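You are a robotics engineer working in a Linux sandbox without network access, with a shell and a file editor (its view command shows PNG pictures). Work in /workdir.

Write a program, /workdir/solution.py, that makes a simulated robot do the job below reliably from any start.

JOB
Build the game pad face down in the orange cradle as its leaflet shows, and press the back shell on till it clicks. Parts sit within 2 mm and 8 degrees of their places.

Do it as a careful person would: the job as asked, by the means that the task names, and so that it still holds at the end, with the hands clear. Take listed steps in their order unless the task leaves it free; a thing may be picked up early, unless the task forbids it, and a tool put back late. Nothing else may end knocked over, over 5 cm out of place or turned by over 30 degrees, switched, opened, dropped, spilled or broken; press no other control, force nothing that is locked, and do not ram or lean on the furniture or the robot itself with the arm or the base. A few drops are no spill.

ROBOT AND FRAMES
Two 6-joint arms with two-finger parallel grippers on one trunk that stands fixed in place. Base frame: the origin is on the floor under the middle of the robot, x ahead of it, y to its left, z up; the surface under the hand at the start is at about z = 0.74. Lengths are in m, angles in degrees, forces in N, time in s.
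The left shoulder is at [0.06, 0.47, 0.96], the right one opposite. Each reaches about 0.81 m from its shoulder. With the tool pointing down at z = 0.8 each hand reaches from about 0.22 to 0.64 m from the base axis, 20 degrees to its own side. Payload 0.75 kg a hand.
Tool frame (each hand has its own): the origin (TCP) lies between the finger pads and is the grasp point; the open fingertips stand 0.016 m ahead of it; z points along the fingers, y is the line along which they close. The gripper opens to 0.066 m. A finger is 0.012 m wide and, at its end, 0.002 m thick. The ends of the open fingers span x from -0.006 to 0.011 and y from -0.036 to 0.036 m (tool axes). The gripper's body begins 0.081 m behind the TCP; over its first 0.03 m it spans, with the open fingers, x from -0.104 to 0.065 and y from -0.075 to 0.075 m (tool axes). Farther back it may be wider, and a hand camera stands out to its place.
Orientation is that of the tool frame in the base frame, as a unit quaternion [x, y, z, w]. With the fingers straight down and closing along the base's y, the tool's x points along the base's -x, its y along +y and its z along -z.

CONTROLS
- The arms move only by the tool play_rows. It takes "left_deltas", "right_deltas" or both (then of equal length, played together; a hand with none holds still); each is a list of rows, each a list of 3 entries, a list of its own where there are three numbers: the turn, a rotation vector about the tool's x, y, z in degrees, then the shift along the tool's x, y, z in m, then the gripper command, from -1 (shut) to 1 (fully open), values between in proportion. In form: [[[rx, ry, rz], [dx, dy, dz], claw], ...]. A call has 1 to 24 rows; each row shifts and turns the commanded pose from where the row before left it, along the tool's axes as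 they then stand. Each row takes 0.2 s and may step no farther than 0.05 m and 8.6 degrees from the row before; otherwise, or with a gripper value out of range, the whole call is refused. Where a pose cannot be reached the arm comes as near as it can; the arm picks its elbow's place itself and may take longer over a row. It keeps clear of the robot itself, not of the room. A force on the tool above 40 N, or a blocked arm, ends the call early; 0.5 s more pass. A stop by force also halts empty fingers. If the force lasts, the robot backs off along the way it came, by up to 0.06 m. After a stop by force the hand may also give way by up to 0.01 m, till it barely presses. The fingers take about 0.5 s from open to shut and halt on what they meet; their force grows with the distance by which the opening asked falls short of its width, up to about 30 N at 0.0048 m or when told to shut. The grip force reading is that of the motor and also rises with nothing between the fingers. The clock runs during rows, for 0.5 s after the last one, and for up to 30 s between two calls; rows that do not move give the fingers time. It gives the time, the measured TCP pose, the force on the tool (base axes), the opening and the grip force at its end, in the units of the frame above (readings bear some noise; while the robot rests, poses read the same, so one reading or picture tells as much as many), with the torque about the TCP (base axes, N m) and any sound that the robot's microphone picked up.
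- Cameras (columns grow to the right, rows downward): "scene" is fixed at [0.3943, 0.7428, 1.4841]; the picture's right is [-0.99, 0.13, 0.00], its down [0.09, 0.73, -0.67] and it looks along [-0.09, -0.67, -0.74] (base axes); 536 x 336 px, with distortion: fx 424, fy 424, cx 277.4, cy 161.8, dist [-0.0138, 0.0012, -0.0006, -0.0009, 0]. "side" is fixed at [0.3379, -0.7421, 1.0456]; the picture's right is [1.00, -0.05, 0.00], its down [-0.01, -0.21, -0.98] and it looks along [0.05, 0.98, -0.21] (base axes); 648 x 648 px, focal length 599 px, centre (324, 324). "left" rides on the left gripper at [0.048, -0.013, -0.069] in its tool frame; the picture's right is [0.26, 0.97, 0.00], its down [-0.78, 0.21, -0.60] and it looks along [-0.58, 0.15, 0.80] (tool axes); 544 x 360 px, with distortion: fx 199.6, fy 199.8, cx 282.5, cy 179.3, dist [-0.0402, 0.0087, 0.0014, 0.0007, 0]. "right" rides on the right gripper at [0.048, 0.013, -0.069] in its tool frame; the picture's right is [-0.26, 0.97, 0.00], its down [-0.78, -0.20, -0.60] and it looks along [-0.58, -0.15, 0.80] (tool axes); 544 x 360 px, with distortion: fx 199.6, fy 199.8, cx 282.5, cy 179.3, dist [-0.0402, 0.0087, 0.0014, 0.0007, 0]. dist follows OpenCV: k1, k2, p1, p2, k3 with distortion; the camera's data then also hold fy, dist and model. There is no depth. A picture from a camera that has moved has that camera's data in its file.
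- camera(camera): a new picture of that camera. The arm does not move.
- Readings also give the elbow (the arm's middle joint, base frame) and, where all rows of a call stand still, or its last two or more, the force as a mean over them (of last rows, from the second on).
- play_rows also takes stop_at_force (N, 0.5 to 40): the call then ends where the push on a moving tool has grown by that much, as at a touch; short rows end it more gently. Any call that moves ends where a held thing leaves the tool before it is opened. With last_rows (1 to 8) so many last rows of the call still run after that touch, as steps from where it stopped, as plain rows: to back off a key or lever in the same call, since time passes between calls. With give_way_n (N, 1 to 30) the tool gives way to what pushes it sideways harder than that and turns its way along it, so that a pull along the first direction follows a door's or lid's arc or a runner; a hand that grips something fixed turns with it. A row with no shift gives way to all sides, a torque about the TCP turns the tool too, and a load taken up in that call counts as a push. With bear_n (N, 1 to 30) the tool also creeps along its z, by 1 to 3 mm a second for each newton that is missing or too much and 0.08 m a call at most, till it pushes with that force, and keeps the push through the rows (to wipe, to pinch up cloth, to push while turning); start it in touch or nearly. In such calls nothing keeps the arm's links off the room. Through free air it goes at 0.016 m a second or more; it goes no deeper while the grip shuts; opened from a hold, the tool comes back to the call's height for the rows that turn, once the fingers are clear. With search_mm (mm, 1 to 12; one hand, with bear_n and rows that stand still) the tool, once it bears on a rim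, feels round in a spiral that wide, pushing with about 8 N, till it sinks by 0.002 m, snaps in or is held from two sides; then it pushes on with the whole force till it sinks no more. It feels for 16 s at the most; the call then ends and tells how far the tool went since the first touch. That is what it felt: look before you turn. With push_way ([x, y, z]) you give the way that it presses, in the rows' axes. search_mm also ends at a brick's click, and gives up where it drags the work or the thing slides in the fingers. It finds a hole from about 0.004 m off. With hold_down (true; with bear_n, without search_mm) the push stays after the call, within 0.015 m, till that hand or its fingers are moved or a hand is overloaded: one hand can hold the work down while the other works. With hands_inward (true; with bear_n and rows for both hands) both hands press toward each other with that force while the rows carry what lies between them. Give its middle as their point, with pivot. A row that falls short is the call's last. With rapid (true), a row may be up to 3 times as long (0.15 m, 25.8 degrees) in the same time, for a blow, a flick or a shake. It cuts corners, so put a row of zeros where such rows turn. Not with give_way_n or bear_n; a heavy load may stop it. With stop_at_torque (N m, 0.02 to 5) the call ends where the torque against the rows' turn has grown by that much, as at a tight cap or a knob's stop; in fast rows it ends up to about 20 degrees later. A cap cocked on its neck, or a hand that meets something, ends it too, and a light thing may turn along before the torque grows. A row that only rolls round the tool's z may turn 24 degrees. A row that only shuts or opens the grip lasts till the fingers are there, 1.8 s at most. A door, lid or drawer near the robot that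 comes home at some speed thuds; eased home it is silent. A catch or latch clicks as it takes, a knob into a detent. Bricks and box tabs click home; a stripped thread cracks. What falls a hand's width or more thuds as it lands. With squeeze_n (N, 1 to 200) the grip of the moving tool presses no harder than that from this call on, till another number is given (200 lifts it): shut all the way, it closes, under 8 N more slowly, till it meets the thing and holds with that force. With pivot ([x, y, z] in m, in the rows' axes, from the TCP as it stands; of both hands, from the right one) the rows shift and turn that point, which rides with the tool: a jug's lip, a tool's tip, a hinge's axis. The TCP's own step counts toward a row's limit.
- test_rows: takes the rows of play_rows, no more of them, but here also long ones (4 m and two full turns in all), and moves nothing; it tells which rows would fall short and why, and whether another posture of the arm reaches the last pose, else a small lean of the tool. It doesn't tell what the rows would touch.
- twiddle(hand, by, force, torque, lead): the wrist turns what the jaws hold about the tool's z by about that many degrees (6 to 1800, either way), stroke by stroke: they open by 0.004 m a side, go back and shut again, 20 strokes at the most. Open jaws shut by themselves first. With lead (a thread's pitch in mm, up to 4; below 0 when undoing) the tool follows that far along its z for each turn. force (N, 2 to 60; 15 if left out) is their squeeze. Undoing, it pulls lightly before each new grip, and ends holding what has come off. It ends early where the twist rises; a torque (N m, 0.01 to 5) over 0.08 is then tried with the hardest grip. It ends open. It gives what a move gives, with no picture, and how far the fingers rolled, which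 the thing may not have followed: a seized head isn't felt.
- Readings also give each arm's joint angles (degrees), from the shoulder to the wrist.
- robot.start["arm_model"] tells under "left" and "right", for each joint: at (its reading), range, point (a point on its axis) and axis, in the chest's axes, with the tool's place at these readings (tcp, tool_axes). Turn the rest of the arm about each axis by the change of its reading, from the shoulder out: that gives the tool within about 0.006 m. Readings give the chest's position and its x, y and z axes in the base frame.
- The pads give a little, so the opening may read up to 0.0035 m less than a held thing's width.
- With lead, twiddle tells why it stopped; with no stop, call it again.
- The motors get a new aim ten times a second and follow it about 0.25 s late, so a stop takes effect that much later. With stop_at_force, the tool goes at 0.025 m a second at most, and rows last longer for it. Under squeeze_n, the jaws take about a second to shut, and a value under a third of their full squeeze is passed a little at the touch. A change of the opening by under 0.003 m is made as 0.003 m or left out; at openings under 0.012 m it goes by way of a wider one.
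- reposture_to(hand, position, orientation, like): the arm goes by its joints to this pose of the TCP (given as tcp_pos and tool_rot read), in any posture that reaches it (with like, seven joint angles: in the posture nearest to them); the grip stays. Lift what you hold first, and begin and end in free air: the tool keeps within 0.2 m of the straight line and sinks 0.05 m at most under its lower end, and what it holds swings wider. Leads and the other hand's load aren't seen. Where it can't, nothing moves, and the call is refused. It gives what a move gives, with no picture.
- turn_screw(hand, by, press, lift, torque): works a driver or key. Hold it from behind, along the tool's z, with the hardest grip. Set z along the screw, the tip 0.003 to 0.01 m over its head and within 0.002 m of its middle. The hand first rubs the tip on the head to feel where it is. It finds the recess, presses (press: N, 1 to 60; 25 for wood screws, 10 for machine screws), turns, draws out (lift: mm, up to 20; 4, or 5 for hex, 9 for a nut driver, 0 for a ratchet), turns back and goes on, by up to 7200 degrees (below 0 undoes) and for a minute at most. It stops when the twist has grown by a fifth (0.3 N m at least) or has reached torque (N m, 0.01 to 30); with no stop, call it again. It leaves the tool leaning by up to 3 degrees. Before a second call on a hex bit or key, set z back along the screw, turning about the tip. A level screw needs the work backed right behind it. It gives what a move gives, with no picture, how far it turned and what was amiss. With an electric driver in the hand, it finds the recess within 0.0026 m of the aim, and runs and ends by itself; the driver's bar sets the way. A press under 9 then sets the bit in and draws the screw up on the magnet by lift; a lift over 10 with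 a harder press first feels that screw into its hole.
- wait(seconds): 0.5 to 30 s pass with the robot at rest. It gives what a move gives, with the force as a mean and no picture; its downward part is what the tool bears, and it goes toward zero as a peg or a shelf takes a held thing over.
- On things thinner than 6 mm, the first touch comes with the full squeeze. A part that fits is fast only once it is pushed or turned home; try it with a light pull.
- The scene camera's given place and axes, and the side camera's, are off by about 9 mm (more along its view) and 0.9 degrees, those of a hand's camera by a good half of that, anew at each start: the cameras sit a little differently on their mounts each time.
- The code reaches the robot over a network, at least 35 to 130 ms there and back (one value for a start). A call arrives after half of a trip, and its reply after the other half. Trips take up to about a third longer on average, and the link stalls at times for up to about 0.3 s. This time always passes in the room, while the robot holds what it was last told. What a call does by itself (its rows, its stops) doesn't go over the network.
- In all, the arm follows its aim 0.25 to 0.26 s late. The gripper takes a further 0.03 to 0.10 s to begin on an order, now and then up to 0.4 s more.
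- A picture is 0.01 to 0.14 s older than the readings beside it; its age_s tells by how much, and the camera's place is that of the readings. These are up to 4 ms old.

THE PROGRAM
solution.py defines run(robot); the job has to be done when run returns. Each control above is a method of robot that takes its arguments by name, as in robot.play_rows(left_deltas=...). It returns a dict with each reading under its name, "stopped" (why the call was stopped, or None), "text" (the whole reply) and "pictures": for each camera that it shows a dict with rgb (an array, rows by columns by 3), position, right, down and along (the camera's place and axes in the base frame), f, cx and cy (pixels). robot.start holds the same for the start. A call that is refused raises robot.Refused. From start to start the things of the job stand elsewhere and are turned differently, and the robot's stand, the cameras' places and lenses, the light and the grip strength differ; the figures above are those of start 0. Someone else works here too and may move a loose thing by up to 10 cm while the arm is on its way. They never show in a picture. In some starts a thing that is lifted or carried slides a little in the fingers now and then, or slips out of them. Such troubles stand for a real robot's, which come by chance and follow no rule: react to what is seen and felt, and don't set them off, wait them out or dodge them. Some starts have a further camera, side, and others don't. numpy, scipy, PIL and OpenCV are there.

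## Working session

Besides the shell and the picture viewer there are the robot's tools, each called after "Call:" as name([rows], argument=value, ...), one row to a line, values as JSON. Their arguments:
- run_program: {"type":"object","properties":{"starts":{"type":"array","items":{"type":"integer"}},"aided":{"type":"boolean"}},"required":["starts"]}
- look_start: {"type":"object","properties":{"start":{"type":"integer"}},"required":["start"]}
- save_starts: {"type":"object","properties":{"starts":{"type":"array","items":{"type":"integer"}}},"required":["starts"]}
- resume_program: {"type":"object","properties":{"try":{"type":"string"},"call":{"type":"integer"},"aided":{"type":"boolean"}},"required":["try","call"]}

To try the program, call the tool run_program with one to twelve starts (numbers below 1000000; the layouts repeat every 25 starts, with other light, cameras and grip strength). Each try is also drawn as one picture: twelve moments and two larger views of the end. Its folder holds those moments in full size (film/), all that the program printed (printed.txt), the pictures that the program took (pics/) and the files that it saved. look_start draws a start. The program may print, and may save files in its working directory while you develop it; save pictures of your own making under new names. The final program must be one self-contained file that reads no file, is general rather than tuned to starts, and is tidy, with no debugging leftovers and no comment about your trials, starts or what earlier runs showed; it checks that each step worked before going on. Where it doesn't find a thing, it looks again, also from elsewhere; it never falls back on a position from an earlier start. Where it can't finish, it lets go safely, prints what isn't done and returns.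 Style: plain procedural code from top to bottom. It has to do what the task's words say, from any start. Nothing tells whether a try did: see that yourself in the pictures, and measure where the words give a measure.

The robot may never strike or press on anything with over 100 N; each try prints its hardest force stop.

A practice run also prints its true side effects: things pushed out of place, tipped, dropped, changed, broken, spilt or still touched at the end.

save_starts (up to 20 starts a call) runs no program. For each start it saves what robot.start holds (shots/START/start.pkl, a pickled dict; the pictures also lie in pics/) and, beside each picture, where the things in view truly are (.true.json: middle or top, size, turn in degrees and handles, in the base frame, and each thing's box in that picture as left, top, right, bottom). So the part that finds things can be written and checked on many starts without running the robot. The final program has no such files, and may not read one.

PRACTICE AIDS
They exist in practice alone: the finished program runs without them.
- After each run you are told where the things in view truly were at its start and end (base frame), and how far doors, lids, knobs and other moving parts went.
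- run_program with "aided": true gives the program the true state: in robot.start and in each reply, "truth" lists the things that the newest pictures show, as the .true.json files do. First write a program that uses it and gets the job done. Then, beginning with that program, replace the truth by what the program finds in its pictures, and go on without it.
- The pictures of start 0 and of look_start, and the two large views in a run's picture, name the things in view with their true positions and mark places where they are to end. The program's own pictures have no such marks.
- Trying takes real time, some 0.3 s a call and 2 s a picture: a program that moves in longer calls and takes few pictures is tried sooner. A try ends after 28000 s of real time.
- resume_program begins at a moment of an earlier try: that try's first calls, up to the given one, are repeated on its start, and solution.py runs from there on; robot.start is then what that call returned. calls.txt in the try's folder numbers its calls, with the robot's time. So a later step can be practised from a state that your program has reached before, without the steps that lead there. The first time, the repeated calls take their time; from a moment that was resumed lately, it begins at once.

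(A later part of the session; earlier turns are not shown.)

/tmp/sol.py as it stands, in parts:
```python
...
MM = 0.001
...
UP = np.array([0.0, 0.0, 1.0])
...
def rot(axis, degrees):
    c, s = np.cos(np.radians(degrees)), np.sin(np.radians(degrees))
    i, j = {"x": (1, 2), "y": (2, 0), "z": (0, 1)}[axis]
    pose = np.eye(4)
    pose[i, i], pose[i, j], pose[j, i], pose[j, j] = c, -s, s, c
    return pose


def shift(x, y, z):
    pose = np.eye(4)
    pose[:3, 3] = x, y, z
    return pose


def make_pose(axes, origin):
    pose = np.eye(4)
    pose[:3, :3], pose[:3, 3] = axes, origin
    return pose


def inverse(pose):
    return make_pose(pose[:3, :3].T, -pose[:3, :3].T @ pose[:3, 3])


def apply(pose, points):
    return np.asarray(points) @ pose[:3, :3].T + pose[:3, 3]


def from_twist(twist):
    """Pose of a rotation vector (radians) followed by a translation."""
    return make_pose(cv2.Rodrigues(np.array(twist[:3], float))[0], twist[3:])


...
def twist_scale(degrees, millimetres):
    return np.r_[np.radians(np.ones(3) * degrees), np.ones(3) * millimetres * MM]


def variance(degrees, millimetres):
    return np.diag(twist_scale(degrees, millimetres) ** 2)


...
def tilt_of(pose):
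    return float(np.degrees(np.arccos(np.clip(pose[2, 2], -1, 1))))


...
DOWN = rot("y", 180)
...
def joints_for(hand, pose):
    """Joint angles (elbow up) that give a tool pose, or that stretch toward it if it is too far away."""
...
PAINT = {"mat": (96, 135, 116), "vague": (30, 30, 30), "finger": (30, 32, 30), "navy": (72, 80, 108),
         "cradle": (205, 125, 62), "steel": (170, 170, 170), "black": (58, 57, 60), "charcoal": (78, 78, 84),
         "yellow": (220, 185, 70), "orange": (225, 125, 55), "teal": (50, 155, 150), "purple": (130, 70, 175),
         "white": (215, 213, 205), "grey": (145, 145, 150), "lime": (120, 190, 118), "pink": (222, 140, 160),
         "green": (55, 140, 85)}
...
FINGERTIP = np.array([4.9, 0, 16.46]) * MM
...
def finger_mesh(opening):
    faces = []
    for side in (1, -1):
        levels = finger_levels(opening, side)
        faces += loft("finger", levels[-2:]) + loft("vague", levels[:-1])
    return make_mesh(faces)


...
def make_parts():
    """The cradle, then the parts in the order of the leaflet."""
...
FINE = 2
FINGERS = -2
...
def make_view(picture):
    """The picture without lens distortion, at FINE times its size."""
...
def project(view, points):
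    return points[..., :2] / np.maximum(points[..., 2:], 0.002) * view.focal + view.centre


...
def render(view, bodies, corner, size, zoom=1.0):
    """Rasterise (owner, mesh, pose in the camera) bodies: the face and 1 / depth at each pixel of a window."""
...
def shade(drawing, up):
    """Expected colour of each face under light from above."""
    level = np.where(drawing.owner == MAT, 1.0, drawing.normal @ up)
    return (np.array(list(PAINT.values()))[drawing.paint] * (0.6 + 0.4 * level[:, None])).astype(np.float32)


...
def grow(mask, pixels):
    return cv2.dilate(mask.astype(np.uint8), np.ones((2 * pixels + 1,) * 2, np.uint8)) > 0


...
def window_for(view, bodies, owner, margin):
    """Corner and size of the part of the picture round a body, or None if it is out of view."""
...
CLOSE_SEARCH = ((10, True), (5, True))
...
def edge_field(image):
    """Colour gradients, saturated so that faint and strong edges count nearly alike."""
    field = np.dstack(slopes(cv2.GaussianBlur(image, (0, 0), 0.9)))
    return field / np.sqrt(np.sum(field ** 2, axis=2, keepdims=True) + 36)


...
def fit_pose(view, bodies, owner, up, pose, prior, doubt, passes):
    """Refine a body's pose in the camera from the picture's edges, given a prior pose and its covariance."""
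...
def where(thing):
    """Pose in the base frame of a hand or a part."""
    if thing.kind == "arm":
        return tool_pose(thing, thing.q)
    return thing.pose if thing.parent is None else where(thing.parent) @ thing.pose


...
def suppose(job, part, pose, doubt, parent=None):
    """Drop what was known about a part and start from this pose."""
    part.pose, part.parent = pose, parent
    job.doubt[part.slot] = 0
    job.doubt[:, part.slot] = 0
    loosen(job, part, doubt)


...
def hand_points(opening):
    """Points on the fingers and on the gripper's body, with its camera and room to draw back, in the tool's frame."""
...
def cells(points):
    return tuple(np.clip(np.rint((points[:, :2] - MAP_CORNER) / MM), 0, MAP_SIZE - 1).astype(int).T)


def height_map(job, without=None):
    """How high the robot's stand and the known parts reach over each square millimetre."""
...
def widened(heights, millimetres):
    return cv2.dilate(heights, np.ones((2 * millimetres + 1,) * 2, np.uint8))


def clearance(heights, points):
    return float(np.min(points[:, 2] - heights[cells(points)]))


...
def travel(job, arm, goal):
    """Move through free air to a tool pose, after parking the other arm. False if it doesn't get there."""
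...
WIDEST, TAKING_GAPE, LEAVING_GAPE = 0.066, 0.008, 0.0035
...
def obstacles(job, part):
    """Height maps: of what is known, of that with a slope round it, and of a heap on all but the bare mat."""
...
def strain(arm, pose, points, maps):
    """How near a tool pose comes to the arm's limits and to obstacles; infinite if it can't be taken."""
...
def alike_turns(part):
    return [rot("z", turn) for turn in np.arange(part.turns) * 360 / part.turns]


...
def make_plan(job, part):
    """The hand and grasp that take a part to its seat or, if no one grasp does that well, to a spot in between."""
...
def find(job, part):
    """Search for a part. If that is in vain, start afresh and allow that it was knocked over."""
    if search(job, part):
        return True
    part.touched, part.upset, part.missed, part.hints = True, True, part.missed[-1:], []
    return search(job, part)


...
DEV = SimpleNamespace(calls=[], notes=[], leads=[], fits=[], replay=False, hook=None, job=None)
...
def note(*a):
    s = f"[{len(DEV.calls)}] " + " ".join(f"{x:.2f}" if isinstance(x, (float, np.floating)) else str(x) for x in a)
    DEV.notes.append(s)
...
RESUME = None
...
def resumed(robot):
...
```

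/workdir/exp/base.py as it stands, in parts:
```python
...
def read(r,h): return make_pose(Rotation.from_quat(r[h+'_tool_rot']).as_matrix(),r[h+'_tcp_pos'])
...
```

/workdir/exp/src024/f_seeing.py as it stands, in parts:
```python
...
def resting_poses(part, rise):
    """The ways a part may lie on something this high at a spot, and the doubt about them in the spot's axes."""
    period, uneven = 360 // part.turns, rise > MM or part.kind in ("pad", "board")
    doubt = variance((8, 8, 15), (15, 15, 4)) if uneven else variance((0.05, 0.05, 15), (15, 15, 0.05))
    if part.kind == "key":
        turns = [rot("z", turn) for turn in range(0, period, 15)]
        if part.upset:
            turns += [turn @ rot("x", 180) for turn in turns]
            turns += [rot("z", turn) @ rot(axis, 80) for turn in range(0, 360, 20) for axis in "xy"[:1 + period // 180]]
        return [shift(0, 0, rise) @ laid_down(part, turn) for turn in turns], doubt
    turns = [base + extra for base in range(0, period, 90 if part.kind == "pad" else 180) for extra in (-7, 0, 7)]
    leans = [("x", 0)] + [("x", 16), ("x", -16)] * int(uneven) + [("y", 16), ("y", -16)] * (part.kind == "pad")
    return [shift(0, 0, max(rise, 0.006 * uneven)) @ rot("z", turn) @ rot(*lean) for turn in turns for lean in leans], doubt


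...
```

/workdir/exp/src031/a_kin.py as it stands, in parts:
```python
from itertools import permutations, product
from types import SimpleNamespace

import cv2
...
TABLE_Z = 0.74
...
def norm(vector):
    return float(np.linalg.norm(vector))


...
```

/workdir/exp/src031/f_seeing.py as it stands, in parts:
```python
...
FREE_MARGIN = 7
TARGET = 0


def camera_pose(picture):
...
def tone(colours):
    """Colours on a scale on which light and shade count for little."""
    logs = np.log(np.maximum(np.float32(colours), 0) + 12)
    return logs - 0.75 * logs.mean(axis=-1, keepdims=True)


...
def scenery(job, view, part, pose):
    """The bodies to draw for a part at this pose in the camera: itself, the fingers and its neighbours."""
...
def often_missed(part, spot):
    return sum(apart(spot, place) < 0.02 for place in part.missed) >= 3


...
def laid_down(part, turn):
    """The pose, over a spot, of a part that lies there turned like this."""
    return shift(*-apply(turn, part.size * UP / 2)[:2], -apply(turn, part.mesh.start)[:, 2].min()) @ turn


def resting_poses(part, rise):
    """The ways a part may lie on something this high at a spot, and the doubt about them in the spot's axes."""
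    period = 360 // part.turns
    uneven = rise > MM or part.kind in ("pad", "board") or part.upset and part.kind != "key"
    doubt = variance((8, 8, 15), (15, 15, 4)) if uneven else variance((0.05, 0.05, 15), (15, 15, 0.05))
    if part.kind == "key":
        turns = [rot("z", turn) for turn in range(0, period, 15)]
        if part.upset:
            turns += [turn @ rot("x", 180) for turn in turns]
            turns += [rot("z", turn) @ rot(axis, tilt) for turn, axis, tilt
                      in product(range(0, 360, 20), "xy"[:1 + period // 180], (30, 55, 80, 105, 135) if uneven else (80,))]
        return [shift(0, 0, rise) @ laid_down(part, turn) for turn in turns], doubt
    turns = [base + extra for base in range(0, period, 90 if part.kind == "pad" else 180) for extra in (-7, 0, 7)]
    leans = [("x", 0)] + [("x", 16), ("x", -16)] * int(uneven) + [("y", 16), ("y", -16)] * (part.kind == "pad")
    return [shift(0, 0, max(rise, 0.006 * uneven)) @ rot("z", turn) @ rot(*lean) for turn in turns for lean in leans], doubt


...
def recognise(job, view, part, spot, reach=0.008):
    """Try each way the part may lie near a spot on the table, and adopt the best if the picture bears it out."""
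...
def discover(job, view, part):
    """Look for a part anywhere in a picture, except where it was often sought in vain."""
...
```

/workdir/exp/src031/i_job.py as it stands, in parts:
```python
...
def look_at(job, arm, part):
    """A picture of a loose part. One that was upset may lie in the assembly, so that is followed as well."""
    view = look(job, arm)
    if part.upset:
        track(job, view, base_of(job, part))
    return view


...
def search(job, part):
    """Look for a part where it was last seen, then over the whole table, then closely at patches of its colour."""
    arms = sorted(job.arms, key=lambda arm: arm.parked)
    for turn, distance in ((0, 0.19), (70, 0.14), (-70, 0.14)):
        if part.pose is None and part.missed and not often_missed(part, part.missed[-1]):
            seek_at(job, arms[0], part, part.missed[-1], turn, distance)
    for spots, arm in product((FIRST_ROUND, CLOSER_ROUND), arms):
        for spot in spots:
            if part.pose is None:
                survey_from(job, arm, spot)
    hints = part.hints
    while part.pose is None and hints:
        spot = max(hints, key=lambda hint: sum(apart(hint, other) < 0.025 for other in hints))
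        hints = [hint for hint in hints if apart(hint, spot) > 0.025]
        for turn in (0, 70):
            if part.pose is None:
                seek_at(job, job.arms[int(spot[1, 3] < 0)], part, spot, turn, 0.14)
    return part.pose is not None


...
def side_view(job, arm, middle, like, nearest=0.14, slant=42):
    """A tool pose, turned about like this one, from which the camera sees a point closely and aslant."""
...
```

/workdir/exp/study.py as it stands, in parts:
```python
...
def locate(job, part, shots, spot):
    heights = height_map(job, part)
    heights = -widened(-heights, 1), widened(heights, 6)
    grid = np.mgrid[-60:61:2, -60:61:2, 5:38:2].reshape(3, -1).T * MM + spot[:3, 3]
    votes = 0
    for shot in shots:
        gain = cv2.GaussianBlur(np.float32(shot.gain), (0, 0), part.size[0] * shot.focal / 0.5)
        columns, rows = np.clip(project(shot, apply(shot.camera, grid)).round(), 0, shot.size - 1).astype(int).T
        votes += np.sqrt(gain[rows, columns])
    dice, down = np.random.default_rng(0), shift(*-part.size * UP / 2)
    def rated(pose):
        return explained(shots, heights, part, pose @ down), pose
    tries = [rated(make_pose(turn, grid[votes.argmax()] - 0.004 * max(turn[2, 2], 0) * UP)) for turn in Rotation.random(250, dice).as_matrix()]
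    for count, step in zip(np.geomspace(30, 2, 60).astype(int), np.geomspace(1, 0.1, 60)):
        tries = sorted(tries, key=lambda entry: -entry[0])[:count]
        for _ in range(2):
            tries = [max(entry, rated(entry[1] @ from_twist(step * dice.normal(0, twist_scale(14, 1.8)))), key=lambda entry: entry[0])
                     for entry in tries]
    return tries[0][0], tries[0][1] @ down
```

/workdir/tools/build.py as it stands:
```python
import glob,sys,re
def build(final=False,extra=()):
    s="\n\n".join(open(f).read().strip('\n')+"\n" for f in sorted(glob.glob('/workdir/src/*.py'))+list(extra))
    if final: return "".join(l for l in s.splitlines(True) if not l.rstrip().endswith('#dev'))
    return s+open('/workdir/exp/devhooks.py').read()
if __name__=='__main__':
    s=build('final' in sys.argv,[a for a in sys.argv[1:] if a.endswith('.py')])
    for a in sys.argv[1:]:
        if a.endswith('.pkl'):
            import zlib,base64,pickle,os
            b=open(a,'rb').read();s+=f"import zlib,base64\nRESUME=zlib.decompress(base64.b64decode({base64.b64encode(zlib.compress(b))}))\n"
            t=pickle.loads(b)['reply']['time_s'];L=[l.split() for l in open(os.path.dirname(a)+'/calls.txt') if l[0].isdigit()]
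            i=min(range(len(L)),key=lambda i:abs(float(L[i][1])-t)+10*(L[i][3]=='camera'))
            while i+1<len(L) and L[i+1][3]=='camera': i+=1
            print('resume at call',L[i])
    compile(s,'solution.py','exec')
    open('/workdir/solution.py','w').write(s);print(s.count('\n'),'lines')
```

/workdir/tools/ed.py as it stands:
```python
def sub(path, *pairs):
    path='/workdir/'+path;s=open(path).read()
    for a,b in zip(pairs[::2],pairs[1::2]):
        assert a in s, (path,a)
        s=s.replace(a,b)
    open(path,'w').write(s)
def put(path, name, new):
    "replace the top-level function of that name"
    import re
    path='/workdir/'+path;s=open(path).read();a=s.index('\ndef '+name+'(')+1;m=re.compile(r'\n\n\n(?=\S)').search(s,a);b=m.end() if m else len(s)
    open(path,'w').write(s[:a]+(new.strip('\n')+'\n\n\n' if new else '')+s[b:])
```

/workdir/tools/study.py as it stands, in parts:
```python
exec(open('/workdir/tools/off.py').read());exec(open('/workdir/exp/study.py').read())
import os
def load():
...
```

```bash
cd /workdir && export OMP_NUM_THREADS=1 OPENBLAS_NUM_THREADS=1 && ls runs/030_start*/ | head -30 | tr '\n' ' '; cat exp/drops3.py; cat tools/off.py
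```

```text
runs/030_start313/: calls.txt ck_1.pkl ck_2.pkl ck_3.pkl ck_4.pkl ck_5.pkl ck_6.pkl film film.png log.pkl notes.txt pics printed.txt solution.py study_3.pkl study_4.pkl study_5.pkl study_6.pkl  runs/030_start400/: calls.txt ck_1.pkl ck_2.pkl ck_3.pkl ck_4.pkl ck_5.pkl ck_6.pkl film film.png _feed_in = feed_in
_D = SimpleNamespace(dropped=[], rng=None, first=0)
class _Skip(Exception): pass
def feed_in(job, arm, part, seat):
    if _D.rng is None:
        _D.rng = np.random.default_rng(int(job.robot.start["pictures"]["left"]["rgb"].sum())); _D.first = _D.rng.choice([2, 3, 3, 3, 4, 6])
    k = [p.name for p in job.parts].index(part.name)
    if part.kind == "key" and k >= _D.first:
        for n in range(1000):
            x = seat[0, 3] + _D.rng.uniform(-1, 1) * (.02 + n * .0005)
            if abs(x) < .07 and all(abs(x - o) > .032 - n * 2e-5 for o in _D.dropped): break
        _D.dropped.append(x)
        target = shift(x, _D.rng.uniform(-.018, .018), seat[2, 3]) @ rot("z", yaw_of(seat))
        nudge(job, arm, tool_for(part, where(job.shell) @ seat, part.gate + 28))
        nudge(job, arm, tool_for(part, where(job.shell) @ target @ rot("z", _D.rng.uniform(-30, 30)) @ rot("x", _D.rng.uniform(-12, 12)), part.gate + 28))
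        take_readings(job, job.robot.play_rows(**{arm.hand + "_deltas": [[[0, 0, 0], [0, 0, 0], claw_for(arm.opening + 0.008)]]}))
        note("FORCED DROP", part.name, where(part)[:3, 3] * 1e3)
        spot = spot_under(part); suppose(job, part, None, 0); arm.claw = 1.0
        waist = joints_for(arm.hand, spot @ DOWN)[0]; S = []
        for turn, slant in ((90, 28), (0, 28), (-90, 28), (-45, 42), (45, 42)):
            like = shift(*spot[:2, 3], 0.88) @ rot("z", waist) @ rot("y", -12) @ rot("z", turn) @ DOWN
            travel(job, arm, side_view(job, arm, spot[:3, 3] + 0.022 * UP, like, 0.13, slant))
            view = look(job, arm); ok = track(job, view, job.shell)
            S.append(dict(call=len(DEV.calls), ok=ok, world=world_in(view), eye=arm.eye, opening=arm.opening, gains=arm.gains, others={p.name: where(p) for p in job.parts if p.pose is not None}))
        _pickle.dump(dict(k=k, spot=spot, shots=S, shell=job.shell.mesh), open(f"study_{k}.pkl", "wb"))
        raise _Skip
    return _feed_in(job, arm, part, seat)
def assemble(job):
    for k, part in enumerate(job.parts[1:9], 1):
        if len(_D.dropped) >= 4 or k == 3 and _D.dropped: continue
        try:
            while not part.done and part.tries < 4 and search(job, part):
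                if not part.tries: checkpoint(job, part)
                part.tries += 1
                advance(job, part)
        except _Skip: pass
def review(job, arm, latest): pass
import sys,pickle,time,json,glob
sys.path.insert(0,'/workdir/tools')
import build as _b, truth as _t
_src=_b.build();open('/tmp/sol.py','w').write(_src)
exec(compile(_src,'/tmp/sol.py','exec'))
DEV.replay=True
def overlay(view,bodies,owner=None,margin=20,gam=.7):
    c,s=window_for(view,bodies,owner,margin) if owner is not None else (np.zeros(2,int),view.size)
    z=4 if s.max()<150 else 2 if s.max()<400 else 1
    d=render(view,bodies,c,s,z);im=np.clip(cut_out(view,c,s),0,255)
    im=cv2.resize((255*(im/255)**gam).astype('u1'),None,fx=z,fy=z,interpolation=cv2.INTER_CUBIC)
    n=d.normal[d.face];pa=d.paint[d.face];e=np.zeros(d.face.shape,bool)
    e[1:]|=(np.abs(n[1:]-n[:-1]).sum(2)>.62)|(pa[1:]!=pa[:-1])|(np.abs(d.near[1:]-d.near[:-1])>.3);e[:,1:]|=(np.abs(n[:,1:]-n[:,:-1]).sum(2)>.62)|(pa[:,1:]!=pa[:,:-1])|(np.abs(d.near[:,1:]-d.near[:,:-1])>.3)
    im[e]=im[e]*.45+np.array([255,0,0])*.55
    return im[:,:,::-1].copy()
def sheet(ims,out,cols,w,labels=None):
    h=int(w*np.median([i.shape[0]/i.shape[1] for i in ims]));o=[]
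    for n,i in enumerate(ims):
        k=min(w/i.shape[1],h/i.shape[0]);i=cv2.resize(i,None,fx=k,fy=k,interpolation=cv2.INTER_AREA if k<1 else cv2.INTER_LINEAR)[:h,:w]
        o.append(np.pad(i,((0,h-i.shape[0]),(0,w-i.shape[1]),(0,0))))
        if labels: cv2.putText(o[-1],str(labels[n]),(2,12),0,.42,(0,255,255),1)
    while len(o)%cols:o.append(o[0]*0)
    cv2.imwrite(out,np.vstack([np.hstack(o[i:i+cols]) for i in range(0,len(o),cols)]))
class Stop(BaseException): pass
class Replay:
    class Refused(Exception): pass
    def __init__(s,d,upto=10**9):
        s.L=pickle.load(open(glob.glob(f'/workdir/runs/{d}*/log.pkl')[0] if '_' not in d else f'/workdir/runs/{d}/log.pkl','rb'));s.start=s.L['start'];s.i=0;s.upto=upto
        globals()['RESUME']=s.L.get('resume')
        DEV.calls.clear();DEV.notes.clear();DEV.fits.clear();DEV.leads.clear()
    def __getattr__(s,name):
        def f(**kw):
            if s.i>=min(s.upto,len(s.L['calls'])): raise Stop('end')
            n,k,r=s.L['calls'][s.i];s.i+=1
            if n!=name: raise Stop(f'diverged at {s.i}: {n} vs {name}')
            if isinstance(r,str): raise s.Refused(r)
            r=dict(r)
            if r.get('pictures'): r['pictures']={k:{**p,'rgb':cv2.imdecode(p['rgb'],1)} for k,p in r['pictures'].items()}
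            return r
        return f
def replay(d,upto=10**9):
    try: run(Replay(d,upto))
    except Stop as e:
        if 'end' not in str(e): print(e)
    return DEV.job
```

```bash
cd /workdir && export OMP_NUM_THREADS=1 OPENBLAS_NUM_THREADS=1 && python - <<'EOF'
s=open('exp/study.py').read()
a=s.index("    tries = [rated(make_pose(turn")
s=s[:a]+'''    turns, best = sorted(Rotation.random(300, dice).as_matrix(), key=lambda turn: turn[2, 2]), []
    for band in np.split(np.array(turns), (50, 150, 250)):
        tries = [rated(make_pose(turn, grid[votes.argmax()] - 0.004 * max(turn[2, 2], 0) * UP)) for turn in band]
        for count, step in zip(np.geomspace(10, 1, 110).astype(int), np.geomspace(1, 0.1, 110)):
            tries = sorted(tries, key=lambda entry: -entry[0])[:count]
            tries = [max(entry, rated(entry[1] @ from_twist(step * dice.normal(0, twist_scale(14, 1.8)))), key=lambda entry: entry[0])
                     for entry in tries]
        best += tries
    score, pose = max(best, key=lambda entry: entry[0])
    return score, pose @ down
'''
open('exp/study.py','w').write(s)
EOF
cp exp/st_poses.pkl exp/st_poses0.pkl; timeout 570 python tools/study.py "[0,1,2]"
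```

```text
0 second sc278 e[0,0,0] tilt 177/180 5s  | 1 direct sc764 e[-1,0,-3] tilt 47/152 8s <<< | 2 orange sc345 e[0,0,1] tilt 40/44 5s 
3 teal b sc352 e[0,1,0] tilt 82/81 6s  | 4 second sc419 e[1,-1,0] tilt 83/82 5s  | 5 direct sc365 e[0,-1,-2] tilt 48/66 9s <<<
6 orange sc334 e[0,-1,0] tilt 80/81 6s  | 7 teal b sc331 e[-1,0,0] tilt 82/81 6s  | 8 second sc288 e[0,-1,1] tilt 178/180 4s 
9 direct sc742 e[-1,0,4] tilt 43/156 11s <<< | 10 orange sc530 e[0,0,1] tilt 43/45 7s  | 11 teal b sc272 e[1,-1,1] tilt 3/0 6s 
12 second sc333 e[0,-1,0] tilt 86/80 6s  | 13 direct sc705 e[-1,0,0] tilt 52/55 8s  | 14 orange sc450 e[1,0,0] tilt 4/0 5s 
15 teal b sc448 e[0,-1,1] tilt 5/3 6s  | 16 direct sc728 e[0,0,0] tilt 113/114 10s  | 17 orange sc-38 e[-91,-40,4] tilt 40/80 7s <<<
18 teal b sc344 e[0,-1,1] tilt 179/180 7s  | 19 white  sc338 e[0,0,1] tilt 4/2 7s  | 20 direct sc700 e[-1,-1,0] tilt 177/180 10s 
21 orange sc532 e[-1,0,0] tilt 46/47 5s  | 22 teal b sc266 e[0,0,1] tilt 1/0 5s  | 23 white  sc541 e[-1,-1,1] tilt 97/102 6s 
24 direct sc460 e[0,1,1] tilt 2/0 8s  | 25 orange sc432 e[1,0,1] tilt 106/103 7s  | 26 teal b sc312 e[1,0,1] tilt 178/180 6s 
27 white  sc337 e[0,-1,1] tilt 0/3 6s  | 28 second sc409 e[-1,-1,1] tilt 86/80 5s  | 29 direct sc553 e[-1,0,0] tilt 2/0 9s 
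30 orange sc388 e[1,0,0] tilt 52/54 7s  | 31 teal b sc354 e[-1,0,1] tilt 51/50 6s  | 32 second sc342 e[-1,1,0] tilt 85/80 5s 
33 direct sc790 e[0,0,0] tilt 36/35 10s  | 34 orange sc441 e[0,-1,1] tilt 114/118 6s  | 35 teal b sc510 e[0,-1,1] tilt 106/106 7s 
36 first  sc233 e[1,0,0] tilt 178/180 5s  | 37 direct sc388 e[0,0,0] tilt 14/17 8s  | 38 orange sc471 e[1,0,1] tilt 179/180 8s 
39 teal b sc520 e[1,0,0] tilt 17/18 9s  | 40 direct sc641 e[1,0,0] tilt 158/160 14s  | 41 orange sc373 e[0,0,0] tilt 82/82 6s 
42 teal b sc359 e[1,-1,-1] tilt 113/118 6s  | 43 white  sc395 e[0,0,0] tilt 72/74 6s  | 44 direct sc-56 e[-17,-58,-22] tilt 14/0 7s <<<
45 orange sc356 e[0,0,0] tilt 2/0 8s  | 46 teal b sc268 e[0,-1,-1] tilt 81/81 8s  | 47 white  sc292 e[0,0,0] tilt 102/108 9s 
```

```bash
cd /workdir && export OMP_NUM_THREADS=1 OPENBLAS_NUM_THREADS=1 && python - <<'EOF'
import sys,pickle
sys.argv=['x']
exec(open('/workdir/tools/study.py').read())
E=pickle.load(open('exp/st_poses.pkl','rb'));out=[]
for k,c in enumerate(C):
    if k in (1,5,9,17,44): continue
    out.append((c['run'],c['k'],k,inverse(c['shots'][2]['others']['front shell'])@E[k][2]))
pickle.dump(out,open('exp/cases2.pkl','wb'))
EOF
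cat > tools/plancases.py <<'EOF'
exec(open('/workdir/tools/off.py').read())
C=pickle.load(open('/workdir/exp/cases2.pkl','rb'))
def case(k):
    global RESUME
    d,i,c,T=C[k];RESUME=open(f'/workdir/runs/{d}/ck_2.pkl','rb').read();job=resumed(None);p=job.parts[i];p.upset=p.touched=True;job.stumps[:]=False;job.failed=[]
    suppose(job,p,where(job.shell)@T,variance(1,1));return job,p
if sys.argv[0].endswith('plancases.py'):
  for k in map(int,sys.argv[1:]) if sys.argv[1:] else range(len(C)):
    job,p=case(k);t=time.time();DEV.notes.clear();plan=make_plan(job,p)
    s=plan and strain(plan.arm,where(p)@plan.grasp,hand_points(plan.width+getattr(plan,'gape',TAKING_GAPE)),obstacles(job,p))
    print(k,p.name[:6],(apply(C[k][3],p.size*UP/2)*1e3).round().astype(int).tolist(),' '.join(DEV.notes[-1].split(' spot ')[0].split(p.name)[1].split()) if DEV.notes else None,f"take {s or 0:.1f} {time.time()-t:.0f}s",'<<<' if not plan or s>12 else '')
EOF
timeout 570 python tools/plancases.py
```

```text
0 second [7, 15, 10] left ('rescue', np.float64(11.4)) lean 195 tilt 177 cost 12.11 take 1.1 3s 
1 orange [-54, -8, 13] left (0, 0, 13.4, 0, 15) lean 34 tilt 40 cost 3.32 take 0.3 1s 
2 teal b [-73, -8, 10] left (0, 0, 13.4, 0, 15) lean 278 tilt 82 cost 31.23 take 24.6 9s <<<
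3 second [0, 18, 9] right (0, 0, 12.6, 0, 9.4) lean 46 tilt 83 cost 45.02 take 36.6 3s <<<
4 orange [-72, -7, 10] left (0, 0, 13.4, 0, 15) lean 82 tilt 80 cost 29.06 take 22.5 10s <<<
5 teal b [-17, 10, 10] right (0, 0, 13.4, 0, 15) lean 278 tilt 82 cost 25.73 take 18.9 9s <<<
6 second [1, 4, 11] right ('rescue', np.float64(5.2)) lean 165 tilt 178 cost 11.20 take 0.1 2s 
7 orange [-34, 12, 13] right (0, 0, 13.4, 0, 15) lean 34 tilt 43 cost 3.72 take 0.5 1s 
8 teal b [15, 12, 11] right (0, 0, 13.4, 0, 15) lean 10 tilt 3 cost 0.85 take 0.1 0s 
9 second [1, 8, 7] right ('rescue', np.float64(11.4)) lean 90 tilt 86 cost 33.77 take 25.4 2s <<<
10 direct [45, 6, 17] right (0, 0, 13.5, 15, 30) lean -19 tilt 52 cost 1.63 take 0.8 0s 
11 orange [-72, -11, 11] left (0, 0, 13.4, 0, 15) lean -19 tilt 4 cost 1.89 take 0.9 0s 
12 teal b [-70, 16, 11] right (0, 0, 13.4, 0, 15) lean -19 tilt 5 cost 18.42 take 17.6 0s <<<
13 direct [67, -6, 21] left (0, 0, 13.5, 60, 30) lean 138 tilt 113 cost 10.83 take 2.0 4s 
14 teal b [-30, 4, 17] left ('rescue', np.float64(11.1)) lean 225 tilt 179 cost 10.50 take 1.3 11s 
15 white  [45, 0, 3] left (0, 0, 13.4, 0, 15) lean -19 tilt 5 cost 23.61 take 22.8 0s <<<
16 direct [31, 5, 16] right (0, 0, 13.5, 60, 30) lean 208 tilt 177 cost 11.03 take 1.4 6s 
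17 orange [-35, 7, 12] right (0, 0, 13.4, 0, 15) lean 27 tilt 47 cost 2.61 take 0.4 1s 
18 teal b [2, 6, 10] right (0, 0, 13.4, 0, 15) lean 19 tilt 1 cost 1.21 take 0.2 0s 
19 white  [-52, 7, 14] right ('rescue', np.float64(11.5)) lean 240 tilt 96 cost 10.37 take 0.8 9s 
20 direct [37, 3, 17] right (0, 0, 13.5, 45, 30) lean -27 tilt 1 cost 2.35 take 0.5 0s 
21 orange [-35, -5, 14] left (0, 0, 13.4, 0, 15) lean 82 tilt 106 cost 8.91 take 1.9 8s 
22 teal b [-1, 6, 11] left ('rescue', np.float64(11.1)) lean 210 tilt 178 cost 11.24 take 1.1 10s 
23 white  [-71, 16, 11] left (0, 0, 13.4, 0, 15) lean 10 tilt 0 cost 1.44 take 1.0 0s 
24 second [1, 7, 8] right ('rescue', np.float64(13.8)) lean 0 tilt 86 cost 35.25 take 26.5 2s <<<
25 direct [33, -6, 16] right (0, 0, 13.5, 75, 30) lean -10 tilt 2 cost 0.53 take 0.0 0s 
26 orange [-57, -8, 13] left (0, 0, 13.4, 0, 15) lean 27 tilt 52 cost 4.23 take 2.6 1s 
27 teal b [67, -5, 13] right (0, 0, 13.4, 0, 15) lean 27 tilt 51 cost 4.41 take 2.5 1s 
28 second [3, 4, 7] right (0, 0, 12.6, 90, 15) lean 292 tilt 85 cost 33.89 take 26.6 1s <<<
29 direct [46, 0, 13] right (0, 0, 13.5, 0, 30) lean -10 tilt 36 cost 0.82 take 0.6 0s 
30 orange [-68, -6, 13] right ('rescue', np.float64(11.1)) lean 240 tilt 114 cost 32.35 take 23.6 7s <<<
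31 teal b [-31, -8, 14] right ('rescue', np.float64(11.1)) lean 105 tilt 106 cost 8.23 take 0.0 7s 
32 first  [-11, -78, -5] left ('rescue', np.float64(11.4)) lean 210 tilt 178 cost 23.05 take 1.4 2s 
33 direct [19, 10, 14] left (0, 0, 13.5, 30, 30) lean -19 tilt 15 cost 1.20 take 0.3 0s 
34 orange [-63, -6, 17] left ('rescue', np.float64(11.1)) lean 210 tilt 180 cost 10.43 take 0.6 10s 
35 teal b [9, -11, 16] left (0, 0, 13.4, 0, 15) lean 27 tilt 17 cost 1.67 take 0.1 0s 
36 direct [64, -11, 19] right ('rescue', np.float64(25.3)) lean 210 tilt 158 cost 10.56 take 0.3 5s 
37 orange [-51, 5, 16] right (0, 0, 13.4, 0, 15) lean 264 tilt 82 cost 7.47 take 0.4 8s 
38 teal b [-22, 2, 13] right ('rescue', np.float64(11.1)) lean 270 tilt 113 cost 9.53 take 0.4 7s 
39 white  [54, 16, 15] right (0, 0, 13.4, 0, 15) lean 19 tilt 72 cost 4.49 take 3.5 1s 
40 orange [-72, -10, 11] left (0, 0, 13.4, 0, 15) lean 0 tilt 3 cost 1.00 take 0.6 0s 
41 teal b [-15, 16, 9] right (0, 0, 13.4, 0, 15) lean 40 tilt 81 cost 29.11 take 24.4 8s <<<
42 white  [-3, 3, 13] left ('rescue', np.float64(14.4)) lean 30 tilt 102 cost 10.68 take 0.8 7s 
```

```bash
cd /workdir && export OMP_NUM_THREADS=1 OPENBLAS_NUM_THREADS=1 && cat > /tmp/t2.py <<'EOF'
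import sys
exec(open('/workdir/tools/plancases.py').read())
def fam(p,bites,offs,pinch=False):
    stem=np.ptp(p.mesh.start[p.mesh.start[:,2]==0],axis=0);G=[]
    fz=p.size[2]-.001
    H=[(shift(0,0,.005),stem[1]),(shift(0,0,fz),p.size[1]),(shift(*p.size*UP/2)@rot('x',90),p.size[2])]
    if p.turns==2: H+=[(shift(0,0,.005)@rot('z',90),stem[0]),(shift(0,0,fz)@rot('z',90),p.size[0])]
    if pinch: H=[(shift(0,0,fz)@rot('x',90),.002)]
    for (f,w),lean,b,o in product(H,range(0,360,15),bites,offs):
        if pinch:
            a=(f@rot('y',lean))[:3,2];b=(p.mesh.start@a).min()/MM+2
        G.append((f@rot('y',lean)@DOWN@shift(*((o*MM,0,b*MM)-FINGERTIP)),w,(round(w/MM,1),lean,b,o)))
    return G
for k in (2,3,4,5,9,12,15,24,28,30,41):
    job,p=case(k);maps=obstacles(job,p);o=[]
    for name,G,gape in (('base',fam(p,[3.5],[0]),8),('g4',fam(p,[3.5],[0]),4),('b',fam(p,[3.5,1.5],[0]),8),('g4b',fam(p,[3.5,1.5],[0]),4),('g4bo',fam(p,[3.5,1.5],[-3,0,3]),4),('pinch',fam(p,[0],[0],True),4)):
        best=(99,)
        for g,w,lab in G:
            pts=hand_points(w+gape*MM)
            for t in alike_turns(p):
                P=where(p)@t@g
                if P[2,2]<-.5:
                    for arm in job.arms: best=min(best,(strain(arm,P,pts,maps),lab,round(tilt_of(DOWN@P))))
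        o.append(f"{name} {best[0]:.0f}"+(f" w{best[1][0]} t{best[2]}" if best[0]<12 else ''))
    print(k,p.name[:6],' | '.join(o))
EOF
timeout 570 python /tmp/t2.py
```

```text
2 teal b base 27 | g4 29 | b 20 | g4b 23 | g4bo 22 | pinch 1 w2.0 t11
3 second base 36 | g4 28 | b 30 | g4b 23 | g4bo 17 | pinch 99
4 orange base 24 | g4 29 | b 17 | g4b 23 | g4bo 21 | pinch 1 w2.0 t12
5 teal b base 17 | g4 3 w14.4 t31 | b 3 w15.2 t30 | g4b 1 w14.4 t17 | g4bo 1 w14.4 t17 | pinch 0 w2.0 t8
9 second base 25 | g4 19 | b 19 | g4b 2 w11.4 t19 | g4bo 2 w11.4 t19 | pinch 1 w2.0 t5
12 teal b base 19 | g4 19 | b 1 w15.2 t10 | g4b 2 w15.2 t10 | g4bo 1 w15.2 t25 | pinch 99
15 white  base 23 | g4 15 | b 17 | g4b 2 w15.6 t26 | g4bo 1 w15.6 t34 | pinch 99
24 second base 26 | g4 23 | b 20 | g4b 3 w13.8 t15 | g4bo 3 w13.8 t15 | pinch 1 w2.0 t15
28 second base 25 | g4 27 | b 19 | g4b 21 | g4bo 15 | pinch 0 w2.0 t16
30 orange base 24 | g4 17 | b 15 | g4b 2 w11.1 t18 | g4bo 2 w11.1 t18 | pinch 21
41 teal b base 25 | g4 4 w15.2 t37 | b 4 w15.2 t37 | g4b 3 w15.2 t22 | g4bo 2 w15.2 t12 | pinch 15
```

```bash
cd /workdir && cat tools/ed.py && cat >> src/f_seeing.py <<'EOF'

# ---------------------------------------------------------------- finding a key that has fallen among other parts

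def mismatch(tones, colours):
    miss = tones - tone(colours)
    return np.linalg.norm(miss - 0.5 * miss.mean(axis=-1, keepdims=True), axis=-1)


def agreement(shot, window, drawn):
    """For each pixel of a window, how well the edges and colours of a drawing agree with the picture."""
    edges, miss = edge_field(2 * drawn), mismatch(shot.tones[window], cv2.GaussianBlur(drawn, (0, 0), 0.9))
    return np.sum(edges * (2 * shot.edges[window] - edges), axis=2) - 2 * np.minimum(miss, 0.8)


def make_shot(job, view, key):
    """A picture, a drawing of all that is known in it, and where it shows a key's colour instead."""
    camera = world_in(view)
    known = [(TARGET, part.mesh, camera @ where(part)) for part in job.parts if part.pose is not None]
    drawing = render(view, known + [view.fingers], np.full(2, -0.5), view.size, 1 / FINE)
    ground, own = shade(drawing, camera[:3, 2])[drawing.face], mismatch(view.tones, 0.8 * np.array(PAINT[key.paint]))
    trace = (own < np.minimum(mismatch(view.tones, cv2.GaussianBlur(ground, (0, 0), 0.9)) - 0.05, 0.3)) & ~view.hidden
    shot = SimpleNamespace(focal=view.focal / FINE, centre=view.centre / FINE, size=view.size // FINE, camera=camera,
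                           tones=view.tones, edges=edge_field(2 * view.image[::FINE, ::FINE]), ground=ground,
                           near=drawing.near, trace=cv2.GaussianBlur(np.float32(trace), (0, 0), 400 * key.size[0]))
    shot.without = agreement(shot, np.s_[:], ground)
    return shot


def gain_from(shot, key, pose):
    """How much better the drawing agrees with the picture if it has a key at this pose."""
    bodies = [(TARGET, key.mesh, shot.camera @ pose)]
    frame = window_for(shot, bodies, TARGET, 6)
    if frame is None:
        return 0.0
    drawing, window = render(shot, bodies, *frame), tuple(map(slice, frame[0], frame[0] + frame[1]))[::-1]
    in_front = (drawing.near > shot.near[window])[..., None]
    drawn = np.where(in_front, shade(drawing, shot.camera[:3, 2])[drawing.face], shot.ground[window])
    return np.sum(agreement(shot, window, drawn) - shot.without[window])


def locate(job, key, shots, spot):
    """Seek the pose, on or against the other parts, at which a key best explains pictures from several sides."""
    heights, dice, centred = height_map(job), np.random.default_rng(key.tries), shift(*-key.size * UP / 2)
    under, beside = -widened(-heights, 1), widened(heights, 6)
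    places = np.mgrid[-100:101:2, -100:101:2, 5:38:2].reshape(3, 101 * 101, -1).T * MM + spot[:3, 3]
    votes = sum(cv2.remap(shot.trace, np.float32(project(shot, apply(shot.camera, places))), None, cv2.INTER_LINEAR)
                ** 0.5 for shot in shots) * (widened(heights, 12)[cells(places[0])] > TABLE_Z + MM)

    def rated(pose):
        points = apply(pose @ centred, key.mesh.start)
        unrest = max(0, -clearance(under, points)) + max(0, clearance(beside, points) - MM)
        return SimpleNamespace(pose=pose, cost=25 * unrest / MM - sum(gain_from(shot, key, pose @ centred) for shot in shots))

    if votes.max() < 1.2:
        return False
    middle, finds = places.reshape(-1, 3)[votes.argmax()], []
    turns = np.array(sorted(Rotation.random(300, dice).as_matrix(), key=lambda turn: turn[2, 2]))
    for alike in np.split(turns, (50, 150, 250)):
        guesses = [rated(make_pose(turn, middle - 0.004 * max(turn[2, 2], 0) * UP)) for turn in alike]
        for stride in np.geomspace(1, 0.1, 110):
            guesses = [min(guess, rated(guess.pose @ from_twist(stride * dice.normal(0, twist_scale(14, 1.8)))), key=COST)
                       for guess in sorted(guesses, key=COST)[:int(10.1 * stride)]]
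        finds += guesses
    best = min(finds, key=COST)
    note("LOCATE", key.name, votes.max(), [round(find.cost) for find in finds], "tilt", round(tilt_of(best.pose)), (inverse(where(job.shell)) @ best.pose)[:3, 3] * 1e3)  #dev
    key.sure = best.cost < -900
    if key.sure:
        suppose(job, key, inverse(where(job.shell)) @ best.pose @ centred, variance(3, 0.7), job.shell)
        attach(job, key, None)
    return key.sure
EOF
python - <<'EOF'
exec(open('/workdir/tools/ed.py').read())
sub('src/a_kin.py','from itertools import permutations, product\n','from itertools import permutations, product\nfrom operator import attrgetter\n')
sub('src/f_seeing.py','TARGET = 0\n','TARGET = 0\nCOST = attrgetter("cost")\n')
EOF
cat > tools/study2.py <<'EOF'
exec(open('/workdir/tools/off.py').read())
C=pickle.load(open('/tmp/st.pkl','rb'));E=pickle.load(open('/workdir/exp/st_poses.pkl','rb'))
world_in=lambda view:view.world
def suppose(job,part,pose,doubt,parent=None): part.pose=where(parent)@pose
def attach(*a): pass
def prepare(c,extra,which,idx=None):
    parts=make_parts();parts[1].mesh=c['shell'];job=SimpleNamespace(parts=parts,shell=parts[1]);part=parts[idx or c['k']];V=[];S=[]
    for s in [c['shots'][i] for i in which]:
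        for p in parts: p.pose=extra.get(p.name,s['others'].get(p.name))
        part.pose=None
        pic=dict(s['pic']);pic['rgb']=cv2.imdecode(pic['rgb'],1);v=make_view(pic);v.image*=s['gains'];v.fingers=(FINGERS,finger_mesh(s['opening']),s['eye']);v.world=s['world']
        v.tones=tone(cv2.GaussianBlur(v.image,(0,0),1.2)[::FINE,::FINE]);v.hidden=grow(render(v,[v.fingers],np.zeros(2),v.size,1/FINE).face>0,3)
        V.append(v);S.append(make_shot(job,v,part))
    return job,part,V,S
def truth(c,job,part,pose):
    n='menu key' if 'menu' in part.name else 'pad button' if 'button' in part.name else part.name
    sh=[t for t in c['truth'] if t['name']=='front shell'][0];m=apply(pose,part.size*UP/2)-apply(job.parts[1].pose,(0,0,.0117))+sh['centre']
    t=min([t for t in c['truth'] if t['name']==n],key=lambda t:norm(t['centre']-m));return (m-t['centre'])*1e3,t['tilt']
if sys.argv[0].endswith('study2.py'):
  idx=int(sys.argv[2]) if len(sys.argv)>2 else None
  for k in eval(sys.argv[1]):
    c=C[k];extra={n:T for kk,(r,n,T) in E.items() if r==c['run'] and kk<k+bool(idx) and kk not in (17,44)};job,part,V,S=prepare(c,extra,[0,1,2],idx);DEV.notes.clear()
    if not locate(job,part,S,c['spot']): print(k,part.name[:6],'no',DEV.notes[-1][20:70] if DEV.notes else '',end=' | ');continue
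    e,tt=truth(c,job,part,part.pose);n=DEV.notes[-1].split(part.name)[1].split()
    F=[fit_pose(v,scenery(job,v,part,v.world@part.pose),TARGET,v.world[:3,2],v.world@part.pose,v.world@part.pose,variance(6,1.5),CLOSE_SEARCH) for v in V]
    print(k,part.name[:6],n[0],min(eval(''.join(n[1:5]))),f"e{norm(e):.1f} {tilt_of(part.pose):.0f}/{tt}",'s'+','.join(f'{100*f.share:.0f}' if f else '-' for f in F),'<<<' if norm(e)>2.6 or abs(tilt_of(part.pose)-tt)>13 else '',end=' | ' if k%3<2 else '\n',flush=True)
EOF
export OMP_NUM_THREADS=1 OPENBLAS_NUM_THREADS=1; timeout 570 python tools/study2.py "range(48)"
```

```text
def sub(path, *pairs):
    path='/workdir/'+path;s=open(path).read()
    for a,b in zip(pairs[::2],pairs[1::2]):
        assert a in s, (path,a)
        s=s.replace(a,b)
    open(path,'w').write(s)
def put(path, name, new):
    "replace the top-level function of that name"
    import re
    path='/workdir/'+path;s=open(path).read();a=s.index('\ndef '+name+'(')+1;m=re.compile(r'\n\n\n(?=\S)').search(s,a);b=m.end() if m else len(s)
    open(path,'w').write(s[:a]+(new.strip('\n')+'\n\n\n' if new else '')+s[b:])
0 second 2.33 -2415 e0.5 179/180 s96,98,81  | 1 direct 2.76 -6620 e0.4 155/152 s67,74,66  | 2 orange 2.54 -2944 e0.9 38/44 s84,91,73 
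3 teal b 2.55 -3029 e0.6 84/81 s74,52,74  | 4 second 2.46 -3750 e1.1 84/82 s94,94,97  | 5 direct 2.69 -3230 e2.2 55/66 s29,46,44 
6 orange 2.37 -2856 e1.1 80/81 s82,55,80  | 7 teal b 2.55 -2818 e0.9 80/81 s58,66,67  | 8 second 2.38 -2453 e1.2 177/180 s81,87,86 
9 direct 2.93 -6022 e4.2 161/156 s51,66,75 <<< | 10 orange 2.68 -4520 e0.5 40/45 s80,81,89  | 11 teal b 2.65 -2335 e1.7 7/0 s94,95,98 
12 second 2.61 -2856 e1.4 84/80 s90,99,89  | 13 direct 2.78 -6093 e0.5 54/55 s72,78,71  | 14 orange 2.68 -3861 e0.9 6/0 s88,100,100 
15 teal b 2.83 -3811 e1.1 3/3 s98,98,91  | 16 direct 2.79 -6038 e1.3 117/114 s70,89,86  | 17 orange no  | 18 teal b 2.53 -2943 e1.0 179/180 s92,90,79  | 19 white  2.64 -2926 e1.1 7/2 s98,92,100  | 20 direct 2.80 -6057 e0.5 179/180 s89,86,93 
21 orange 2.31 -4546 e1.2 48/47 s75,94,96  | 22 teal b 2.74 -2292 e1.4 2/0 s90,89,94  | 23 white  2.69 -4615 e1.3 97/102 s83,94,86 
24 direct 2.60 -3920 e0.4 1/0 s87,98,83  | 25 orange 2.23 -3661 e1.1 107/103 s95,63,52  | 26 teal b 2.75 -2665 e1.0 180/180 s95,79,77 
27 white  2.76 -2881 e1.5 1/3 s100,100,98  | 28 second 2.75 -3508 e1.4 90/80 s96,98,86  | 29 direct 2.83 -4817 e0.3 4/0 s71,72,68 
30 orange 2.55 -3322 e0.7 51/54 s76,96,78  | 31 teal b 2.46 -3022 e1.2 51/50 s66,91,95  | 32 second 2.55 -2957 e1.2 81/80 s100,99,94 
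33 direct 2.78 -6624 e0.9 37/35 s88,83,64  | 34 orange 2.68 -3802 e1.1 113/118 s83,82,72  | 35 teal b 2.66 -4385 e1.0 106/106 s84,70,78 
36 first  no  | 37 direct 2.50 -3280 e0.5 13/17 s79,81,87  | 38 orange 2.56 -4018 e1.1 179/180 s98,88,91 
39 teal b 2.80 -4521 e0.7 20/18 s96,95,95  | 40 direct 2.89 -5574 e1.0 159/160 s65,74,59  | 41 orange 2.23 -3192 e0.6 81/82 s72,79,73 
42 teal b 2.59 -3073 e2.1 108/118 s76,61,66  | 43 white  2.77 -3414 e0.5 75/74 s79,83,80  | 44 direct no  | 45 orange 1.86 -3072 e0.7 1/0 s100,100,97  | 46 teal b 2.59 -2303 e0.9 82/81 s85,74,81  | 47 white  2.77 -2514 e0.6 105/108 s88,74,52 
```

```bash
cd /workdir && export OMP_NUM_THREADS=1 OPENBLAS_NUM_THREADS=1; timeout 570 python tools/study2.py "[0,4,8,12,28,32,36]" 4; echo; python tools/study2.py "range(0,16,2)" 7; echo;  python tools/study2.py "range(0,48,6)" 8; echo; python tools/study2.py "[0,4,8,12,28,32,36]" 5; echo;  python tools/study2.py "[0,4,8,12,28,32,36]" 6
```

```text
0 direct no  | 4 direct no  key 1.36 [-235, -244, -95, -213] tilt 150 [ 48.45 | 8 direct no  key 1.40 [-79, -90, -81, 27] tilt 88 [ 42.6  -16. | 12 direct 1.33 -1027 e379.4 40/0 s43,70,67 <<< | 28 direct no  | 32 direct no  | 36 direct 1.46 -1440 e221.8 29/0 s61,56,29 <<< | 
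0 white  no  | 2 white  no  | 4 white  no  | 6 white  no  | 8 white  no  | 10 white  no ton 1.24 [574, 707, 405, 537] tilt 38 [-55.12 -15. | 12 white  no  | 14 white  no  | 
0 purple no  | 6 purple no  | 12 purple no  | 18 purple no  | 24 purple no tton 1.33 [-87, -132, -158, -326] tilt 3 [64.86 86 | 30 purple no  | 36 purple no  | 42 purple no  | 
0 orange no  | 4 orange no  | 8 orange no  | 12 orange no  | 28 orange no  | 32 orange no  | 36 orange no  | 
0 teal b no  | 4 teal b no on 1.36 [40, -5, -238, -326] tilt 4 [-91.91  53.55 | 8 teal b no  | 12 teal b no  | 28 teal b no on 1.24 [-79, -83, 275, -766] tilt 2 [71.62 67.76  | 32 teal b no  | 36 teal b no  | 
```

```bash
cd /workdir && export OMP_NUM_THREADS=1 OPENBLAS_NUM_THREADS=1; python - <<'EOF'
exec(open('/workdir/tools/ed.py').read())
sub('src/f_seeing.py','votes.max() < 1.2','votes.max() < 1.4','best.cost < -900','best.cost < -75 * key.size[0] / MM',
'''            turns += [rot("z", turn) @ rot(axis, tilt) for turn, axis, tilt
                      in product(range(0, 360, 20), "xy"[:1 + period // 180], (30, 55, 80, 105, 135) if uneven else (80,))]
        return [shift(0, 0, rise) @ laid_down(part, turn) for turn in turns], doubt
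''','''            turns += [rot("z", turn) @ rot(axis, 80) for turn in range(0, 360, 20) for axis in "xy"[:1 + period // 180]]
        return [laid_down(part, turn) for turn in turns if not uneven], doubt
''')
put('src/i_job.py','seek_at','''
def seek_at(job, arm, part, spot):
    """Look for a part at and round a spot on the table, from one side after another."""
    waist, arm.claw, shots = joints_for(arm.hand, spot @ DOWN)[0], 1.0, []
    for turn, distance, slant in ((0, 0.19, 42), (80, 0.13, 28), (0, 0.13, 28), (-80, 0.13, 28)):
        like = shift(*spot[:2, 3], 0.88) @ rot("z", waist) @ rot("y", -12) @ rot("z", turn) @ DOWN
        travel(job, arm, side_view(job, arm, spot[:3, 3] + 0.02 * UP, like, distance, slant))
        view = look_at(job, arm, part)
        if discover(job, view, part) or recognise(job, view, part, spot, 0.025):
            part.sure = False
            return
        shots.append(make_shot(job, view, part))
    if part.kind == "key" and part.upset:
        locate(job, part, shots[1:], spot)
''')
sub('src/i_job.py','''    for turn, distance in ((0, 0.19), (70, 0.14), (-70, 0.14)):
        if part.pose is None and part.missed and not often_missed(part, part.missed[-1]):
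            seek_at(job, arms[0], part, part.missed[-1], turn, distance)
''','''    if part.pose is None and part.missed and not often_missed(part, part.missed[-1]):
        seek_at(job, arms[0], part, part.missed[-1])
''','''        for turn in (0, 70):
            if part.pose is None:
                seek_at(job, job.arms[int(spot[1, 3] < 0)], part, spot, turn, 0.14)
''','''        seek_at(job, job.arms[int(spot[1, 3] < 0)], part, spot)
''')
EOF
grep -n "GAPE" src/*.py
```

```text
src/h_plan.py:6:WIDEST, TAKING_GAPE, LEAVING_GAPE = 0.066, 0.008, 0.0035
src/h_plan.py:128:    taking = strains_at(job, part, start, grasps, TAKING_GAPE, maps)
src/h_plan.py:132:    seating = strains_at(job, part, seat, grasps, LEAVING_GAPE, maps).min(axis=2)
src/h_plan.py:139:            between = strains_at(job, part, spot, grasps, TAKING_GAPE, maps).min(axis=2)
src/i_job.py:118:                and norm(hover[:3, 3] - where(arm)[:3, 3]) < 0.02 and arm.claw == claw_for(plan.width + TAKING_GAPE)):
src/i_job.py:125:            if arm.claw != claw_for(plan.width + TAKING_GAPE):
src/i_job.py:126:                set_jaws(job, arm, plan.width + TAKING_GAPE)
src/i_job.py:140:        set_jaws(job, arm, plan.width + TAKING_GAPE)
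src/i_job.py:204:    maps, points = obstacles(job, part), hand_points(min(arm.opening + LEAVING_GAPE, WIDEST))
src/i_job.py:269:    low, opening = where(arm), arm.opening + LEAVING_GAPE + 0.5 * MM if arm.opening < 0.05 else WIDEST
```

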